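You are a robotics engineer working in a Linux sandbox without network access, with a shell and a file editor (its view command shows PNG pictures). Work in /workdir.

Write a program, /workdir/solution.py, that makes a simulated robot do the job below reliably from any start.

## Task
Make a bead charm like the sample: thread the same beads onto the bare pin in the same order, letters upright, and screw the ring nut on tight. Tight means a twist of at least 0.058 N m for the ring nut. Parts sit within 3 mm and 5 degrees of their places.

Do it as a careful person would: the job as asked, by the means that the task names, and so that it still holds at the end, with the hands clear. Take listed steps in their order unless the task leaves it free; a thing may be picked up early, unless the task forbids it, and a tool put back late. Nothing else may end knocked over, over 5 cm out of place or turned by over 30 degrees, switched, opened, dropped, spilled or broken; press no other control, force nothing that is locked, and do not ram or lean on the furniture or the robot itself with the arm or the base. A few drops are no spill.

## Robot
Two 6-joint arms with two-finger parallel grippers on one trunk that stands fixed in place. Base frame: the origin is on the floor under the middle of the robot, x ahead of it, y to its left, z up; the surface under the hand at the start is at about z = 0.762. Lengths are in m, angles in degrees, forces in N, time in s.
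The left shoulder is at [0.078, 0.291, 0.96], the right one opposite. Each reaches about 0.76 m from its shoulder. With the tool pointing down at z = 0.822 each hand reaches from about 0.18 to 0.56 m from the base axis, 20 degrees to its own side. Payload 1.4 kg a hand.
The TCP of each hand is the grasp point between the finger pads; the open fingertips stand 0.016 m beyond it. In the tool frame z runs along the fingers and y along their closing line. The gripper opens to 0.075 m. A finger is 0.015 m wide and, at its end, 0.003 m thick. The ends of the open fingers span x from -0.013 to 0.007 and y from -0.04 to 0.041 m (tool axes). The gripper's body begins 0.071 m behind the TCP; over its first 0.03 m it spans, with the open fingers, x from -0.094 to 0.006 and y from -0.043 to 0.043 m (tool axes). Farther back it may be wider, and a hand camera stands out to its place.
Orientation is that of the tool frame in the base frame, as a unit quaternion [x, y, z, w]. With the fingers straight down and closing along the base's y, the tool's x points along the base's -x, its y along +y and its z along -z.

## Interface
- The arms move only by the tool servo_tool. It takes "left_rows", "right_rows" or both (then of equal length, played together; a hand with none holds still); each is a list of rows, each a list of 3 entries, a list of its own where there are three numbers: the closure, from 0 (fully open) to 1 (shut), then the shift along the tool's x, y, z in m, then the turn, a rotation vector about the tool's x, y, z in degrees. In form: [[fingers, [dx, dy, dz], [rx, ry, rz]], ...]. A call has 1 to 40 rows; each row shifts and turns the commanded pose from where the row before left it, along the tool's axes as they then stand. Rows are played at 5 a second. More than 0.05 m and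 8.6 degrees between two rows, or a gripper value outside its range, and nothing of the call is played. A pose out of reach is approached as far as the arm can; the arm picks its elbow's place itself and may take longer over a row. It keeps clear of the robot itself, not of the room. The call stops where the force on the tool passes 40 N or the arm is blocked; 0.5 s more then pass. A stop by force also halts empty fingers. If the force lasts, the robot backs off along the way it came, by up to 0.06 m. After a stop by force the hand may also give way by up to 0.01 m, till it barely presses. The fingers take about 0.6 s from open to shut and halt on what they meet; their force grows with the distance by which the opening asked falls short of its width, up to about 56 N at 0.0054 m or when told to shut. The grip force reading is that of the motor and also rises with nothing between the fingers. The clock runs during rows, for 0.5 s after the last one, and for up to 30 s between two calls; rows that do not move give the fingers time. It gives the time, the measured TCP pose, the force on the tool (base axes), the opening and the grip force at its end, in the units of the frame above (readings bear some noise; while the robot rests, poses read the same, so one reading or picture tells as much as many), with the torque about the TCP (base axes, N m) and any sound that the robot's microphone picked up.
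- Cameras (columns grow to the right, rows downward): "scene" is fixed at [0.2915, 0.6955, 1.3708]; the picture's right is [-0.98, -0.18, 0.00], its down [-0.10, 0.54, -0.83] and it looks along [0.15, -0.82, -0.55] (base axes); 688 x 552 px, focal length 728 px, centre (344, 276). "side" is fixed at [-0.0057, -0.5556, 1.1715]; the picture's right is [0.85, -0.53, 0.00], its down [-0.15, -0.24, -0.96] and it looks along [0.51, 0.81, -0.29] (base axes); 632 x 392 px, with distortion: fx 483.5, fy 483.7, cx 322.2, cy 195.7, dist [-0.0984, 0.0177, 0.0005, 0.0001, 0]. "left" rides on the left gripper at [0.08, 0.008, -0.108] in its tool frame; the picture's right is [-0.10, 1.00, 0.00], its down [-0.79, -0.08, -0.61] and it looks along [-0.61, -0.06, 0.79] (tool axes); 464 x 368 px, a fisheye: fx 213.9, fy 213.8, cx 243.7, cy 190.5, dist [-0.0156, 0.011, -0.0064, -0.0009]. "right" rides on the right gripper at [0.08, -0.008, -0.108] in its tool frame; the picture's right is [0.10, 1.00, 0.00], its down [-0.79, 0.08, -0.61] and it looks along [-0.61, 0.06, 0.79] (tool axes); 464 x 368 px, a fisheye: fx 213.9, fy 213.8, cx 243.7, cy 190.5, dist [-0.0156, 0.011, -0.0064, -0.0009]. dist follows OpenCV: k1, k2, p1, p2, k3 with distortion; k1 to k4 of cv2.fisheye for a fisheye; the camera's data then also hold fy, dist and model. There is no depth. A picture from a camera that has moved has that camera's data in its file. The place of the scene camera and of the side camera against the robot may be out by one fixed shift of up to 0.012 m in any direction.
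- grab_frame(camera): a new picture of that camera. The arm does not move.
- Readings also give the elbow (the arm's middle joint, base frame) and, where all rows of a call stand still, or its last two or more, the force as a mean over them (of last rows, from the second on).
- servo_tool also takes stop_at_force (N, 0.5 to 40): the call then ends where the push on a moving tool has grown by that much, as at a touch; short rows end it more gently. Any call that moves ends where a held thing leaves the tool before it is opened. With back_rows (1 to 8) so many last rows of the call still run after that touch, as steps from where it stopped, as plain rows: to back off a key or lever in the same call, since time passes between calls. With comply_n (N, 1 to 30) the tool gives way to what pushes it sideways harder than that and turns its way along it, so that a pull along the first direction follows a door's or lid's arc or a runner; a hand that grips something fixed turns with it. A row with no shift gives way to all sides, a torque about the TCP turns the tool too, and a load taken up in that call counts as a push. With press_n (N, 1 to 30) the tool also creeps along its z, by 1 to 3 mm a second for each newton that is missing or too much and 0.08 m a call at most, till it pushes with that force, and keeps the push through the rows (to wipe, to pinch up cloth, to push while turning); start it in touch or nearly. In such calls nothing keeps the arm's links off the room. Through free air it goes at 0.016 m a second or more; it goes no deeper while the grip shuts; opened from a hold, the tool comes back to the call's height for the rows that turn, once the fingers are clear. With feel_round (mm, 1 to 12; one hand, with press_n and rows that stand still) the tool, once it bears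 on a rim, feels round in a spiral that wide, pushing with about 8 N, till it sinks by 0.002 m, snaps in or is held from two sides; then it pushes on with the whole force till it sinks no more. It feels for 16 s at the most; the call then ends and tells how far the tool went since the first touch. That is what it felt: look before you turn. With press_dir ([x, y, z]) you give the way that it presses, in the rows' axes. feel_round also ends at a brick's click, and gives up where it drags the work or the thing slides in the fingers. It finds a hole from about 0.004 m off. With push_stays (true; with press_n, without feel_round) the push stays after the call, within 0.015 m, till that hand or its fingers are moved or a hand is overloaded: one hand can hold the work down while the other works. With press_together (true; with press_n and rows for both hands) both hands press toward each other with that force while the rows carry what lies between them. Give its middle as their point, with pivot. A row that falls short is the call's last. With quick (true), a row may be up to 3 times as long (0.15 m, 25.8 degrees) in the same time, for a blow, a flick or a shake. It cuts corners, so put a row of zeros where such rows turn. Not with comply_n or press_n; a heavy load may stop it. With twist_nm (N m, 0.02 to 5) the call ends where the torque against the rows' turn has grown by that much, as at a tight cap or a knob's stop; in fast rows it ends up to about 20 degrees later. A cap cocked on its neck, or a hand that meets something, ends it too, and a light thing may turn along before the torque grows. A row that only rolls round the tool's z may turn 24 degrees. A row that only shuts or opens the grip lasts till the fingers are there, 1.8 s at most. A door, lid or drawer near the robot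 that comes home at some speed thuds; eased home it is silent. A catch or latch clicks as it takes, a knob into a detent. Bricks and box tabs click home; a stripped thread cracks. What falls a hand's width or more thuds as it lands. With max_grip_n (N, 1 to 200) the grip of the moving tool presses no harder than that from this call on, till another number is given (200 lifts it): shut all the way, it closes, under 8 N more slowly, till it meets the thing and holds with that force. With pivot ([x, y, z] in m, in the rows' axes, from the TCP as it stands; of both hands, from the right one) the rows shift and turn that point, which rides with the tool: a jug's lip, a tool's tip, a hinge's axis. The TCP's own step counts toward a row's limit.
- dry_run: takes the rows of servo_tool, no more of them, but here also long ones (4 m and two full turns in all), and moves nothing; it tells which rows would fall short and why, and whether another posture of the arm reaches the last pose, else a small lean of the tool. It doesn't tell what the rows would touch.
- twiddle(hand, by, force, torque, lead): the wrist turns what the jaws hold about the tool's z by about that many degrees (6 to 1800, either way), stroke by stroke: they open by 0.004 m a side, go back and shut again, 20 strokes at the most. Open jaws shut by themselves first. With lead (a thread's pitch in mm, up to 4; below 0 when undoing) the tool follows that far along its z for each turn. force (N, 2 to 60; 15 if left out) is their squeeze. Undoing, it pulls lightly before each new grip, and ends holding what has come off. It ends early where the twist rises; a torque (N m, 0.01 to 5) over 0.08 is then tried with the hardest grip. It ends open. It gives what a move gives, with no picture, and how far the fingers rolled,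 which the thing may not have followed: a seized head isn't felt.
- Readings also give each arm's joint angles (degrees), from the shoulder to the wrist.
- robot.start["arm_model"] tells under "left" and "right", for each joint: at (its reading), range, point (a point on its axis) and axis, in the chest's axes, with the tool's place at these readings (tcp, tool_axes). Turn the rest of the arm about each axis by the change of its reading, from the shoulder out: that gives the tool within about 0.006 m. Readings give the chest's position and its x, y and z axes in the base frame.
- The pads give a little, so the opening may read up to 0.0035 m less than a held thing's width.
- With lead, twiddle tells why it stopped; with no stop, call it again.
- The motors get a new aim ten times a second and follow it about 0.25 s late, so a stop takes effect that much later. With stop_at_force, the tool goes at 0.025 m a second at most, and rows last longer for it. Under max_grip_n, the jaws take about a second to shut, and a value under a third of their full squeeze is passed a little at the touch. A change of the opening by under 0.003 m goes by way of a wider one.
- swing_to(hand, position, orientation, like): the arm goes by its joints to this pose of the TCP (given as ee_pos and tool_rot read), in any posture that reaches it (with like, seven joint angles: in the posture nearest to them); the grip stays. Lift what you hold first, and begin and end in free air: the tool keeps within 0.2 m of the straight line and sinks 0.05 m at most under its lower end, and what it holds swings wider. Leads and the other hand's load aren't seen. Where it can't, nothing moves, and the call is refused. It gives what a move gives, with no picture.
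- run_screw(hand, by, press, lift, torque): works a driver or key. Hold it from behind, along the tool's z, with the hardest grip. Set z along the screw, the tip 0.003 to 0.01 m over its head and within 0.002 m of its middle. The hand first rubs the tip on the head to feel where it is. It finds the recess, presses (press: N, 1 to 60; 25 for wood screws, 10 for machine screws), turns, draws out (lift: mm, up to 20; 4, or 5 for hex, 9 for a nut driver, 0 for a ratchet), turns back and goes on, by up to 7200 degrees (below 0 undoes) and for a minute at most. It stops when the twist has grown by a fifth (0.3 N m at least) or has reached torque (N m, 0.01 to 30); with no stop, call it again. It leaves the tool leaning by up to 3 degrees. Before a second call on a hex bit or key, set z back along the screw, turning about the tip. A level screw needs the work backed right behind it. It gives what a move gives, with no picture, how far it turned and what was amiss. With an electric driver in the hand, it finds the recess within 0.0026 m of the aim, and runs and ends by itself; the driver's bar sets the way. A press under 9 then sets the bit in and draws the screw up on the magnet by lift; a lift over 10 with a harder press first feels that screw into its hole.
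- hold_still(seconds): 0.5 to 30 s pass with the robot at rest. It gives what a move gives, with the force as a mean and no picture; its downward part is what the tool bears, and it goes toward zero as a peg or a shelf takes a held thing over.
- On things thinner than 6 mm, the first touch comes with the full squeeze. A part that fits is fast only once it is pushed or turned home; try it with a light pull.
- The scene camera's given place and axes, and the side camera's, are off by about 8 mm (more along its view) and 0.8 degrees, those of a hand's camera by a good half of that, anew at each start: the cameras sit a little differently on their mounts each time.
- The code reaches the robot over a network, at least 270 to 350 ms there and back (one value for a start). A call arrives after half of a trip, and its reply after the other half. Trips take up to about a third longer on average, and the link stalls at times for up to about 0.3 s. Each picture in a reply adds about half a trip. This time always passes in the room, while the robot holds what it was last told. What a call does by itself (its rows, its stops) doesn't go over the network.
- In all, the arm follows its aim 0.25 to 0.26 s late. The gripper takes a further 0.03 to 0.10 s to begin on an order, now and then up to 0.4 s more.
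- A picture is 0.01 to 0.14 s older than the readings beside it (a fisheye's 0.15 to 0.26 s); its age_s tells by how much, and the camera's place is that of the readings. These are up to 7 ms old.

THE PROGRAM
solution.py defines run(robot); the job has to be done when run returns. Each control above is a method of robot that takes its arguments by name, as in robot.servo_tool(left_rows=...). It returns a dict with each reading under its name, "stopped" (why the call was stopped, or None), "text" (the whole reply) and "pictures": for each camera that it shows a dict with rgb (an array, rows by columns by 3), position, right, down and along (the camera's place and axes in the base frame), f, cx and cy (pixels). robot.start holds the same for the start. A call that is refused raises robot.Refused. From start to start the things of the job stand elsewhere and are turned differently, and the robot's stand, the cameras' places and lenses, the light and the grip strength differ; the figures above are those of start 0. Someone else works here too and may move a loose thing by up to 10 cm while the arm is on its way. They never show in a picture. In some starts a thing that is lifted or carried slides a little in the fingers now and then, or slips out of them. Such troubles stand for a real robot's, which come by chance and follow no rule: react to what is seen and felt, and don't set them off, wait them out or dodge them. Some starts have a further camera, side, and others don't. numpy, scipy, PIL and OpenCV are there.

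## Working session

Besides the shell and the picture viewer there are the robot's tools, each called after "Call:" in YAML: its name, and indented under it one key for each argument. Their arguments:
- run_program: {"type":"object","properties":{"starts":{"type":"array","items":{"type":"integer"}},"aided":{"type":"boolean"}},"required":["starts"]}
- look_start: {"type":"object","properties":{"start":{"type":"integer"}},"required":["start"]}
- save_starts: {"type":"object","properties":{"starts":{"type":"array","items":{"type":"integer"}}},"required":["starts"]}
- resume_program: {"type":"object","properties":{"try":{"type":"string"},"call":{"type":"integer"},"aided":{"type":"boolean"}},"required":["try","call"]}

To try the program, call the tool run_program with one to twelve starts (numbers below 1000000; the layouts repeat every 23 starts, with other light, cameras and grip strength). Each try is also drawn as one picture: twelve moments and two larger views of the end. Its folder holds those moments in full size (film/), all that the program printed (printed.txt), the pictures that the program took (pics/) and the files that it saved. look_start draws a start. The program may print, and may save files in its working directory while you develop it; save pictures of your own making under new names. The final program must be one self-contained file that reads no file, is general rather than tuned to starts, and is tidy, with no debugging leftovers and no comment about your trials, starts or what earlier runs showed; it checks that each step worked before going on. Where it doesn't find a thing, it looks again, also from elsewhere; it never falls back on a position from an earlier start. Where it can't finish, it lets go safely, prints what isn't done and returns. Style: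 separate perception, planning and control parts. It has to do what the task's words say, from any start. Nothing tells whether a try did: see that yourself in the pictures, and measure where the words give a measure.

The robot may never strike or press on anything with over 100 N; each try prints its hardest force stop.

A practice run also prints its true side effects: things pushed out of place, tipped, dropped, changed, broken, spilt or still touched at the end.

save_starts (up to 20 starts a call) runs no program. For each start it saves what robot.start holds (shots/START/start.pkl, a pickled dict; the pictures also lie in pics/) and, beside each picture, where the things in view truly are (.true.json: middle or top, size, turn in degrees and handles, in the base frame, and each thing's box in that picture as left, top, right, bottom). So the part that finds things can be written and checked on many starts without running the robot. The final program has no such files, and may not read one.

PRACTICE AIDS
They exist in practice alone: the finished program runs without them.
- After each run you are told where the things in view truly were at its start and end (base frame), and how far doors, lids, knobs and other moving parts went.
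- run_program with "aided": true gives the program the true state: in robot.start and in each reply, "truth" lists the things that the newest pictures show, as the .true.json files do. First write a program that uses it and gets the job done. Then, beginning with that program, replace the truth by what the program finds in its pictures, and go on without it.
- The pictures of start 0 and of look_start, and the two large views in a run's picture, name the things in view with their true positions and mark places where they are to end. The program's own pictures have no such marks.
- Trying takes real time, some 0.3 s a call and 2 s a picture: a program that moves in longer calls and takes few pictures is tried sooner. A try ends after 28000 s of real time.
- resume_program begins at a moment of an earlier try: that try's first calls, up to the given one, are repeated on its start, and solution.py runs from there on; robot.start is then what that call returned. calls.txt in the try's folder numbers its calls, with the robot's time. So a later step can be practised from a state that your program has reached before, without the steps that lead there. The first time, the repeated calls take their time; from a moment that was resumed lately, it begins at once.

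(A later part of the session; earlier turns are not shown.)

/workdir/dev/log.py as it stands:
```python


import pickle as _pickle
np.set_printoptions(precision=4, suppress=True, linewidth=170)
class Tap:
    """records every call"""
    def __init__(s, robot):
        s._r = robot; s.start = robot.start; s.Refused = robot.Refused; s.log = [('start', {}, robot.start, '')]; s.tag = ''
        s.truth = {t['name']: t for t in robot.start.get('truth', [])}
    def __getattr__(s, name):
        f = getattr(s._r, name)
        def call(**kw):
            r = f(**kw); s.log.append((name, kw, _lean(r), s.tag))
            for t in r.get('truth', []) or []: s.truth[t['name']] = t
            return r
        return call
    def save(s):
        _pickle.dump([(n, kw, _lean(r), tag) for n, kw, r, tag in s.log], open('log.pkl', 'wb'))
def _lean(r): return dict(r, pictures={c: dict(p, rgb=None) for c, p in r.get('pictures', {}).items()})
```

```bash
cd /workdir && ls && wc -l src/*.py && cat build.sh mk.sh && nproc && free -g
```

```text
an1.py
an10.py
an11.py
an12.py
an13.py
an14.py
an15.py
an16.py
an17.py
an18.py
an2.py
an3.py
an4.py
an5.py
an6.py
an7.py
an8.py
an9.py
build.sh
c1.txt
c2.txt
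cal0.pkl
cal0.py
cal1.py
ch.py
cl.py
cs.py
dev
e1.py
e2.py
ed.py
ev1.py
ev1.sh
ev2.py
ev3.py
explib.py
fake.py
fr.py
ims0.pkl
ims1.pkl
kin.py
kin0.py
lay.py
ld.py
lib.py
mk.sh
mk_truth.py
mont.py
mt.py
nb.sh
nt.sh
par.sh
pics
plot.py
prep.py
pt.py
pt2.py
pt3.py
pv.py
pv2.py
rp.py
runs
shots
solution.py
src
src_old
src_v2
src_v3
start0
t1.py
t2.py
t3.py
t4.py
t5.py
t6.py
tr.py
truth.pkl
v
v1.py
   110 src/00_head.py
   143 src/10_known.py
    75 src/12_arm.py
   203 src/20_view.py
   302 src/24_match.py
   142 src/30_gauge.py
   336 src/32_chart.py
   372 src/40_plan.py
   170 src/50_control.py
   441 src/60_job.py
  2294 total
cd /workdir; cat src/*.py > lib.py
cd /workdir; cat src/*.py > lib.py; F=""; for n in "$@"; do F="$F dev/$n.py"; done; cat lib.py dev/log.py $F > solution.py
2
               total        used        free      shared  buff/cache   available
Mem:               3           0           3           0           0           3
Swap:              0           0           0
```

```bash
cd /workdir && cat src/00_head.py src/10_known.py src/12_arm.py src/20_view.py
```

```text
"""Copy a sample bead charm: thread its beads onto the bare pin and screw the ring nut on.

The file has four parts: what is known beforehand, perception, planning and control; the job
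at the end ties them together.  Lengths are in m and angles in degrees, in the base frame.
"""
from dataclasses import dataclass, field, replace
from functools import cached_property, partial
from itertools import islice, permutations, product
from operator import itemgetter

import cv2
import numpy as np
from scipy import ndimage
from scipy.linalg import block_diag
from scipy.optimize import least_squares
from scipy.spatial.transform import Rotation

# ======================================================================================
# Geometry
# ======================================================================================

MM = 0.001
EX, EY, UP = np.eye(3)


def unit(v):
    return v / np.maximum(np.linalg.norm(v, axis=-1, keepdims=True), 1e-12)


def norm(v):
    return float(np.linalg.norm(v))


def from_rotvec(v):
    return Rotation.from_rotvec(np.reshape(v, (-1, 3)), degrees=True).as_matrix().reshape(np.shape(v) + (3,))


def to_rotvec(R):
    return Rotation.from_matrix(R).as_rotvec(degrees=True)


def turn(axis, degrees):
    return from_rotvec(np.multiply.outer(degrees, axis))


def angle_between(a, b):
    return float(np.degrees(np.arccos(np.clip(unit(a) @ unit(b), -1, 1))))


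def shortest_turn(a, b):
    """The smallest rotation that takes direction a to direction b."""
    axis = np.cross(a, b)
    return turn(unit(axis if norm(axis) > 1e-9 else np.cross(a, [0.6, 0.8, 0.0])), angle_between(a, b))


def heading(v):
    return float(np.degrees(np.arctan2(v[1], v[0])))


def level(azimuth):
    return turn(UP, azimuth) @ EX


def wrap(angle, period=360.0):
    return (angle + period / 2) % period - period / 2


def tool_frame(azimuth, lean, roll=0):
    """Tool axes with the fingers leaning from straight down toward the azimuth, and a closing line that rises by `roll`."""
    return turn(UP, azimuth) @ turn(EX, roll) @ turn(EY, -np.asarray(lean)) @ np.diag([-1.0, 1.0, -1.0])


def azimuth_of(pose):
    return np.degrees(np.arctan2(-pose.R[..., 0, 1], pose.R[..., 1, 1]))


@dataclass
class Pose:
    """A place and an orientation, or a stack of them."""
    p: np.ndarray
    R: np.ndarray = field(default_factory=lambda: np.eye(3))

    def __matmul__(self, other):
        return Pose(self.p + (self.R @ other.p[..., None])[..., 0], self.R @ other.R)

    def __getitem__(self, index):
        return Pose(self.p[index], self.R[index])

    def inverse(self):
        back = np.swapaxes(self.R, -1, -2)
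        return Pose(-(back @ self.p[..., None])[..., 0], back)

    def apply(self, points):
        return np.asarray(points) @ np.swapaxes(self.R, -1, -2) + (self.p[:, None] if self.p.ndim > 1 else self.p)

    def shifted(self, by):
        return Pose(self.p + by, self.R)

    def turned(self, R, about):
        return Pose(about + R @ (self.p - about), R @ self.R)

    def toward(self, other, share):
        return Pose(self.p + np.multiply.outer(share, other.p - self.p),
                    turn(to_rotvec(other.R @ self.R.T), share) @ self.R)

    @property
    def axis(self):
        return self.R[..., 2]


# ======================================================================================
# Known beforehand: the kit's parts
# ======================================================================================

TABLE_Z = 0.762
BOARD_Z = TABLE_Z + 6 * MM
COLLAR_Z = TABLE_Z + 25 * MM
PIN_FOOT_Z = TABLE_Z + 28 * MM
PIN_TIP_Z = TABLE_Z + 174 * MM
SAMPLE_FOOT_Z = TABLE_Z + 37 * MM
STACK_LENGTH = 137 * MM
CRUISE_Z = TABLE_Z + 270 * MM
PIN_RADIUS = 2.4 * MM
THREAD_RADIUS, THREAD_LENGTH, THREAD_PITCH = 2 * MM, 11 * MM, 0.8 * MM
NUT_SET_Z = PIN_TIP_Z + 13 * MM
RING_MIDDLE, RING_RADIUS, WIRE_RADIUS = 6.2 * MM * UP, 9.3 * MM, 2.1 * MM


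def lathe(profile, count=20):
    """Points on a body of revolution, from pairs of radius and height in mm."""
    radii, heights = np.transpose(profile)
    return MM * (level(np.arange(count) * 360 / count) * radii[:, None, None] + heights[:, None, None] * UP).reshape(-1, 3)


def on_ends(radius, height, ends=(-1, 1)):
    """Round marks on a part's ends, each as an outward normal and a stack of convex polygons."""
    return tuple((end * UP, lathe([(radius, end * height / 2)], 14)[None]) for end in ends)


def on_cube(polygons, ends=()):
    """Flat polygons, in mm from the middle of a face, as marks on the four sides of a letter bead."""
    turns = [turn(UP, azimuth) for azimuth in (0, 90, 180, 270)] + [turn(EY, -90 * end) for end in ends]
    return tuple((R @ EX, MM * np.insert(np.array(polygons, float), 0, 9, axis=-1) @ R.T) for R in turns)


@dataclass(frozen=True, eq=False)
class Shape:
    """A part's form about its middle, with z along its hole: convex pieces, a wire's middle line and flat faces."""
    name: str
    height: float
    width: float
    pieces: tuple
    wire: np.ndarray = None
    faces: tuple = ()
    centroid: np.ndarray = field(default_factory=lambda: np.zeros(3))

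    @classmethod
    def turned(cls, name, *profile, faces=()):
        """A bead with equal ends, from the upper half of its profile."""
        points = lathe(np.vstack([profile, np.multiply(profile, (1, -1))]))
        return cls(name, 2 * profile[0][1] * MM, 2 * profile[-1][0] * MM, (points,), faces=faces)

    @cached_property
    def points(self):
        if self.wire is None:
            return np.vstack(self.pieces)
        return np.vstack([*self.pieces, (self.wire[:, None] + WIRE_RADIUS * np.r_[np.eye(3), -np.eye(3)]).reshape(-1, 3)])

    @cached_property
    def radius(self):
        return np.linalg.norm(self.points, axis=1).max()

    @property
    def foot(self):
        return -self.height / 2 * UP

    @property
    def handle(self):
        """Where the fingers hold it."""
        return RING_MIDDLE if self.wire is not None else np.zeros(3)

    @property
    def is_round(self):
        """Whether it is the same all round and either way up."""
        return self.name in ("disc", "round", "barrel")

    def depth(self, R):
        """How far the part reaches below its middle when it is turned like this."""
        return -(self.points @ R[2]).min()


DISC = Shape.turned("disc", (7.3, 6), (9.3, 5.2), (11.6, 3.7), (12.6, 1.8), (13, 0))
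ROUND = Shape.turned("round", (5.1, 9.5), (7.7, 7.6), (9.6, 5.2), (10.6, 2.7), (11, 0))
BARREL = Shape.turned("barrel", (7, 11), (8, 8.8), (8.9, 6), (9.35, 3), (9.5, 0), faces=on_ends(7, 22))
CUBE = Shape("letter", 18 * MM, 18 * MM,
             (MM * np.vstack([(7.3 + 1.7 * unit(np.indices((2, 2, 2)).T.reshape(-1, 3))) * corner
                              for corner in product((-1, 1), repeat=3)]),),
             faces=on_cube([[(-8.3, -8.3), (8.3, -8.3), (8.3, 8.3), (-8.3, 8.3)]], ends=(-1, 1)))
NUT = Shape("nut", 35 * MM, 23 * MM, (lathe([(8, -17.5), (8, -7)]), lathe([(8, -7), (3.1, -2)])),
            RING_MIDDLE + RING_RADIUS * turn(EY, np.arange(0, 360, 9)) @ EX, centroid=-4.5 * MM * UP)

# log(R/G), log(B/G) and log brightness, each against that of the table top
COLOURS = {
    "black": (-0.22, 0.31, -0.85), "white": (-0.23, 0.27, 0.45), "teal": (-0.92, 0.25, -0.50),
    "green": (-0.76, -0.28, -0.30), "yellow": (-0.11, -0.66, 0.10), "orange": (0.28, -0.34, -0.15),
    "pink": (0.18, 0.48, 0.15), "purple": (0.13, 0.88, -0.20), "red": (0.69, 0.40, -0.35),
    "blue": (-0.65, 0.90, -0.50), "gold": (0.06, -0.55, -0.20),
}
WOOD, BOARD, PAPER = (0.0, 0.0, 0.0), (-0.27, 0.35, 0.0), (-0.14, 0.39, 0.48)
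HUES = {name: ("warm" if name in ("yellow", "orange", "gold") else name) for name in COLOURS}

# The two ends of each stroke of a letter, in mm from the middle of a face
LETTERS = {
    "A": [(-2.8, -6, -0.7, 6.4), (2.8, -6, 0.7, 6.4), (-0.8, -2.7, 0.8, -2.7)],
    "E": [(-1.7, -6, -1.7, 6.4), (-0.6, 5.3, 2.7, 5.3), (-0.4, 0.2, 2.5, 0.2), (-0.4, -5, 2.7, -5)],
    "K": [(-2.1, -6, -2.1, 6.6), (-0.2, 0.5, 2.2, 6.6), (0.3, 1, 2.6, -5.8)],
    "M": [(-4.1, -6.2, -4, 6.4), (4.2, -6.2, 4, 6.4), (-2.4, 6.4, -0.1, -6), (2.4, 6.4, 0.2, -6)],
    "T": [(-3, 5.5, 3, 5.5), (0, 4.4, 0, -5.8)],
}


@dataclass(frozen=True, eq=False)
class Kind:
    colour: str
    shape: Shape
    letter: str = ""

    def __str__(self):
        return "ring nut" if self.shape is NUT else f"{self.colour} {self.shape.name} bead"

    @cached_property
    def dark_marks(self):
        """The holes and the letters."""
        holes = on_ends(3, self.shape.height / MM, (-1,) if self.shape is NUT else (-1, 1))
        if not self.letter:
            return holes
        lines = np.reshape(LETTERS[self.letter], (-1, 2, 2))
        aside = 1.25 * unit(lines[:, 1] - lines[:, 0])[:, None, ::-1] * (1, -1)
        return holes + on_cube(np.concatenate([lines + aside, lines[:, ::-1] - aside], axis=1))


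BEADS = [
    Kind("black", DISC), Kind("white", DISC), Kind("yellow", DISC), Kind("teal", BARREL), Kind("blue", BARREL),
    Kind("purple", ROUND), Kind("red", ROUND), Kind("pink", CUBE, "M"), Kind("orange", CUBE, "A"),
    Kind("yellow", CUBE, "K"), Kind("green", CUBE, "E"), Kind("white", CUBE, "T"),
]
RING_NUT = Kind("gold", NUT)


def kinds_of(hue):
    return [kind for kind in [*BEADS, RING_NUT] if HUES[kind.colour] == hue]


# ======================================================================================
# Known beforehand: the robot's arms and hands
# ======================================================================================

SIDES = {"left": 1, "right": -1}
STAND_FRONT, STAND_TOP = 0.175, 0.845
FULL_OPENING = 75 * MM
FINGER_FRONT = 6 * MM
FINGER_Z = MM * np.array([16, 8, 0, -8, -16, -24, -32, -42, -55])
FINGER_BACK = MM * np.array([-3.1, -12.9, -21.1, -27.6, -34.3, -41, -62, -94, -94])
FINGER_THICKNESS = MM * np.array([2.85, 4.2, 5.7, 6.95, 9.7, 13.2, 16.4, 20.6, 25])
FINGER_CORNER = np.array([FINGER_FRONT, 0, FINGER_Z[0]])


def finger_sections(opening, z):
    """The corners (inner front, outer front, inner back) of both fingers at the depths z, in tool axes."""
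    back, thickness = (np.interp(-z, -FINGER_Z, row) for row in (FINGER_BACK, FINGER_THICKNESS))
    front, inner = np.full_like(z, FINGER_FRONT), np.full_like(z, opening / 2)
    recess = 0.0475 * (10.5 * MM - z)
    corners = np.array([[front, inner, z], [front, inner + thickness, z], [back, inner + recess, z]]).transpose(0, 2, 1)
    return np.array([corners, corners * (1, -1, 1)])


class Linkage:
    """One arm's kinematics: base yaw, three pitch joints, wrist yaw and tool roll."""
    AXES = np.array([UP, EY, EY, EY, EX, UP])
    LINKS = np.array([[0.02, 0, 0], [0, 0, 0.264], [-0.06, 0, 0.245], [0, 0, 0.074], [0, 0, 0], [0.044, 0, 0.1662]])
    LIMITS = np.array([[-140, 140], [-88, 118], [2, 175], [-88, 88], [-88, 88], [-118, 118]])
    MASSES = np.array([0, 1.4, 1.0, 0.45, 0.35, 0.6])

    def __init__(self, base):
        self.base = base

    def chain(self, joints):
        """The tool's pose, and a point on each joint's axis and that axis."""
        joints = np.asarray(joints, float)
        pose, pivots, axes = Pose(np.broadcast_to(self.base, joints.shape[:-1] + (3,))), [], []
        for index, (axis, link) in enumerate(zip(self.AXES, self.LINKS)):
            R = pose.R @ turn(axis, joints[..., index])
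            pivots.append(pose.p)
            axes.append(R @ axis)
            pose = Pose(pose.p + R @ link, R)
        return pose, np.stack(pivots, -2), np.stack(axes, -2)

    def tool(self, joints):
        return self.chain(joints)[0]

    def joints(self, tool):
        wrist = tool.p - tool.R @ self.LINKS[5] - self.base
        yaw = np.degrees(np.arctan2(wrist[..., 1], wrist[..., 0]))
        R = turn(UP, -yaw) @ tool.R
        pitch = np.arctan2(R[..., 0, 2], R[..., 2, 2]) % (2 * np.pi)
        out = np.hypot(wrist[..., 0], wrist[..., 1]) - self.LINKS[0, 0] - self.LINKS[3, 2] * np.sin(pitch)
        up = wrist[..., 2] - self.LINKS[3, 2] * np.cos(pitch)
        upper, fore = norm(self.LINKS[1]), norm(self.LINKS[2])
        bend = np.arccos(np.clip((out ** 2 + up ** 2 - upper ** 2 - fore ** 2) / (2 * upper * fore), -1, 1))
        shoulder = np.arctan2(out, up) - np.arctan2(fore * np.sin(bend), upper + fore * np.cos(bend))
        elbow = bend - np.arctan2(self.LINKS[2, 0], self.LINKS[2, 2])
        rest = [shoulder, elbow, pitch - shoulder - elbow, -np.arcsin(np.clip(R[..., 1, 2], -1, 1)),
                np.arctan2(R[..., 1, 0], R[..., 1, 1])]
        return np.stack([yaw, *np.degrees(rest)], -1)

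    def leeway(self, joints):
        """Degrees left to the nearest joint limit or to the stretched elbow."""
        to_limits = np.minimum(joints - self.LIMITS[:, 0], self.LIMITS[:, 1] - joints).min(-1)
        return np.minimum(to_limits, (joints[..., 2] - 24) / 2)

    def gravity_torques(self, joints):
        tool, pivots, axes = self.chain(joints)
        middles = (pivots + np.concatenate([pivots[..., 1:, :], (tool.p - 0.04 * tool.axis)[..., None, :]], -2)) / 2
        beyond = np.triu(np.ones((6, 6))) * self.MASSES
        moments = beyond @ middles - beyond.sum(1)[:, None] * pivots
        return np.sum(np.cross(moments, -9.81 * UP) * axes, -1)


# ======================================================================================
# Perception: single pictures
# ======================================================================================

def step(x):
    return np.clip(0.5 + x / 2, 0, 1).astype(np.float32)


def grown(mask, pixels):
    disc = cv2.getStructuringElement(cv2.MORPH_ELLIPSE, (2 * pixels + 1, 2 * pixels + 1))
    return cv2.dilate(mask.astype(np.uint8), disc) > 0


def sample(image, pixels):
    flat = np.ascontiguousarray(pixels, np.float32).reshape(-1, 2)
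    padded = np.resize(flat, (-(-len(flat) // 1000), 1000, 2))
    values = cv2.remap(image, padded, None, cv2.INTER_LINEAR, borderMode=cv2.BORDER_REPLICATE)
    return values.reshape(-1, *image.shape[2:])[:len(flat)].reshape(pixels.shape[:-1] + image.shape[2:])


def tones_of(rgb):
    log = np.log(np.maximum(rgb, 0) + 8)
    return np.stack([log[..., 0] - log[..., 1], log[..., 2] - log[..., 1], log.mean(-1)], -1)


class View:
    """One picture of a hand's camera, with its lens, its colours and the best estimate of its pose."""

    def __init__(self, picture, opening):
        self.rgb = np.asarray(picture["rgb"], np.float32)
        self.focal = np.array([picture["f"], picture.get("fy", picture["f"])])
        self.centre = np.array([picture["cx"], picture["cy"]]) - 0.5
        self.fisheye = picture.get("model") == "fisheye"
        self.dist = np.asarray(picture.get("dist", np.zeros(4)))
        axes = np.array([picture["right"], picture["down"], picture["along"]]).T
        self.pose = Pose(np.array(picture["position"]), from_rotvec(to_rotvec(axes)))
        self.opening = opening
        self.clear = self.framed = self.shows(np.dstack(np.indices(self.rgb.shape[:2])[::-1]))
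        tones = tones_of(cv2.GaussianBlur(self.rgb, (0, 0), 0.5))
        red, blue, bright = tones.transpose(2, 0, 1)
        wood = (red > 0.14) & (red < 0.45) & (blue < -0.15) & (blue > -0.55) & (bright > 4.0)
        self.wood_tone = np.median(tones[wood], axis=0) if wood.sum() > 1500 else np.float32([0.24, -0.30, 4.9])
        self.tones = tones - self.wood_tone

    def _bend(self, r):
        k, r2 = self.dist, r * r
        return 1 + r2 * (k[0] + r2 * (k[1] + self.fisheye * r2 * (k[2] + r2 * k[3])))

    def project(self, points, pose=None):
        pose = pose or self.pose
        v = (np.asarray(points) - pose.p) @ pose.R
        off = np.maximum(np.hypot(v[..., 0], v[..., 1]), 1e-9)
        angle = np.minimum(np.arctan2(off, v[..., 2]), 1.5)
        r = angle if self.fisheye else np.minimum(np.tan(angle), 2)
        return self.centre + self.focal * v[..., :2] * (r * self._bend(r) / off)[..., None]

    def rays(self, pixels):
        """Directions in the camera's own axes."""
        m = (np.asarray(pixels, float) - self.centre) / self.focal
        bent = r = np.maximum(np.linalg.norm(m, axis=-1, keepdims=True), 1e-9)
        for _ in range(5):
            r = bent / self._bend(r)
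        angle = r if self.fisheye else np.arctan(r)
        return np.concatenate([m / bent * np.sin(angle), np.cos(angle)], -1)

    def at_height(self, ray, z):
        direction = self.pose.R @ ray
        return self.pose.p + direction * (z - self.pose.p[2]) / min(direction[2], -1e-3)

    def scale(self, point):
        """Pixels per metre at a point."""
        return self.focal[0] / norm(point - self.pose.p)

    def shows(self, pixels, margin=2.0):
        height, width = self.rgb.shape[:2]
        inside = np.all((pixels >= margin) & (pixels <= (width - 1 - margin, height - 1 - margin)), axis=-1)
        return inside & (np.linalg.norm((pixels - self.centre) / self.focal, axis=-1) < 1.06 - margin / self.focal[0])

    def is_clear(self, pixels):
        return sample(self.clear.astype(np.float32), pixels) > 0.99

    def hide_hand(self, mount):
        """Leave out the pixels that the camera's own hand covers."""
        covered = np.zeros(self.rgb.shape[:2], np.uint8)
        pieces = [finger[:, k:k + 2].reshape(-1, 3) for finger in finger_sections(self.opening, FINGER_Z)
                  for k in range(len(FINGER_Z) - 1)]
        pieces.append(MM * np.array(list(product((-94, 8), np.linspace(-54, 54, 7), (-66, -100, -200)))))
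        for piece in pieces:
            outline = cv2.convexHull(np.round(16 * self.project(piece, mount)).astype(np.int32))
            cv2.fillConvexPoly(covered, outline, 1, shift=4)
        self.clear = self.framed & ~grown(covered, 2)

    def likeness(self, hue, window=np.s_[:]):
        """For each pixel, from 0 to 1, how much it looks like the hue and unlike its possible surroundings."""
        chroma, bright = self.tones[window][..., :2], self.tones[window][..., 2]
        if hue in ("black", "white", "board"):
            own = np.float32(COLOURS.get(hue, BOARD)[:2])
            neutral = step((0.2 - np.linalg.norm(chroma - own, axis=-1)) / 0.08)
            not_pink = step((0.1 - (chroma - own) @ np.float32([0.7, 0.7])) / 0.04)
            return neutral * {"black": step((-0.45 - bright) / 0.15), "white": step((bright - 0.14) / 0.12) * not_pink,
                              "board": step((0.33 - np.abs(bright + 0.1)) / 0.08)}[hue]
        if hue == "wood":
            return step((0.15 - np.linalg.norm(chroma, axis=-1)) / 0.05) * step((bright + 0.55) / 0.1)
        rivals = [WOOD, BOARD, PAPER] + [tone for name, tone in COLOURS.items() if HUES[name] != hue]
        rate = np.zeros_like(bright)
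        for own in (np.float32(tone[:2]) for name, tone in COLOURS.items() if HUES[name] == hue):
            gaps = own - np.float32(rivals)[:, :2]
            normals = gaps / np.sum(gaps * gaps, axis=1, keepdims=True)
            nearest = (normals @ chroma.reshape(-1, 2).T - (normals @ own)[:, None]).min(0)
            rate = np.maximum(rate, step((nearest.reshape(rate.shape) + 0.5) / 0.25))
        return rate


@dataclass(eq=False)
class Blob:
    """A patch of one hue; `alone` is the share of its surroundings that is bare table or board."""
    hue: str
    ray: np.ndarray
    spread: float
    alone: float
    explained: bool = False

    def is_bead_sized(self, distance):
        return 10 * MM < self.spread * distance < 30 * MM


def find_blobs(view):
    ground = np.maximum(view.likeness("wood"), view.likeness("board"))
    likenesses = {hue: view.likeness(hue) for hue in sorted(set(HUES.values()))}
    blobs = []
    for hue, likeness in likenesses.items():
        mask = cv2.morphologyEx(((likeness > 0.5) & view.clear).astype(np.uint8), cv2.MORPH_CLOSE, np.ones((3, 3)))
        for contour in cv2.findContours(mask, cv2.RETR_EXTERNAL, cv2.CHAIN_APPROX_SIMPLE)[0]:
            x, y, width, height = cv2.boundingRect(contour)
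            if not (3 <= min(width, height) and max(width, height) <= min(80, 3.5 * min(width, height))):
                continue
            window = np.s_[max(y - 6, 0):y + height + 6, max(x - 6, 0):x + width + 6]
            corner = np.array([window[1].start, window[0].start])
            body = cv2.fillConvexPoly(np.zeros_like(mask[window]), cv2.convexHull(contour - corner), 1) > 0
            fringe, ring = grown(body, 1), grown(body, 5) & ~grown(body, 2) & view.clear[window]
            prevailing = max(likenesses, key=lambda other: likenesses[other][window][body].sum())
            if prevailing in (hue, "black") and view.clear[window][fringe].all() and ring.any():
                weights = np.where(~grown(~body, 1), 1, likeness[window])[fringe]
                ray = unit(weights @ view.rays(np.argwhere(fringe)[:, ::-1] + corner))
                blobs.append(Blob(hue, ray, np.sqrt(weights.sum()) / view.focal[0], float(ground[window][ring].mean())))
    return blobs


def find_dark_edges(view, pixels, normals, reach):
    """Search along each outward normal for the edge of a dark thing; gives the edges and how clear they are."""
    steps = np.arange(-reach - 2.5, reach + 2.6, 0.5)
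    bright = sample(view.tones[..., 2], pixels[:, None] + steps[:, None] * normals[:, None])
    means = ndimage.uniform_filter1d(bright, 3, axis=1)
    inside, outside, middles = means[:, 1:-7], means[:, 7:-1], steps[4:-4]
    rise = np.maximum(outside - inside, 0)
    clarity = step((-0.3 - inside) / 0.15) * (1 - 0.85 * step((-0.3 - outside) / 0.15)) * rise / (rise + 0.09)
    best = np.argmax(clarity * (1 - 0.3 * (middles / reach) ** 2), axis=1)
    offsets = middles[best]
    for _ in range(2):
        fine = offsets[:, None] + np.arange(-2, 2.1, 0.5)
        grey = sample(view.rgb, pixels[:, None] + fine[..., None] * normals[:, None]).sum(-1)
        slope = np.maximum(np.diff(grey, axis=1), 0) ** 2 + 1e-9
        offsets = (slope * (fine[:, 1:] - 0.25)).sum(1) / slope.sum(1)
    return pixels + offsets[:, None] * normals, clarity[np.arange(len(best)), best]


def finger_edges(opening):
    """Points on the fingers' outlines as the hand's camera sees them, with each one's run and outward side."""
    depths = np.linspace(14, -22, 19) * MM
    here, further = finger_sections(opening, depths), finger_sections(opening, depths - MM)
    points, runs, outward = [], [], []
    for side, finger, next_finger in zip((1, -1), here, further):
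        end = np.tile(FINGER_CORNER + side * (opening / 2 + 1.5 * MM) * EY, (3, 1))
        points += [finger[1], finger[2], end]
        runs += [next_finger[1], next_finger[2], end + MM * EY]
        outward += [finger[1] + side * MM * EY, finger[2] - side * MM * EY, end + MM * UP]
    return np.vstack(points), np.vstack(runs), np.vstack(outward)


def fit_mount(views, given):
    """Where the camera truly sits on its hand, from the outline of the fingers."""
    def mount(error):
        return Pose(given.p + error[:3] * MM, from_rotvec(error[3:]) @ given.R)

    outlines, error = [finger_edges(view.opening) for view in views], np.zeros(6)
    for reach in (18, 12, 7, 4, 3, 2):
        found = []
        for view, outline in zip(views, outlines):
            pixels, run, outward = (view.project(points, mount(error)) for points in outline)
            normals = unit(run - pixels)[:, ::-1] * (1, -1)
            normals *= np.sign(np.sum((outward - pixels) * normals, axis=1, keepdims=True))
            edges, clarity = find_dark_edges(view, pixels, normals, reach)
            found.append((view, outline[0], edges, normals * (clarity * (clarity > 0.4) / (0.1 * reach + 0.1))[:, None]))

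        def misfit(trial):
            rows = [np.sum((view.project(points, mount(trial)) - edges) * normals, axis=1)
                    for view, points, edges, normals in found]
            return np.concatenate(rows + [trial / (5, 5, 5, 0.3, 0.3, 0.3)])

        error = least_squares(misfit, error, loss="soft_l1").x
    return mount(error)
```

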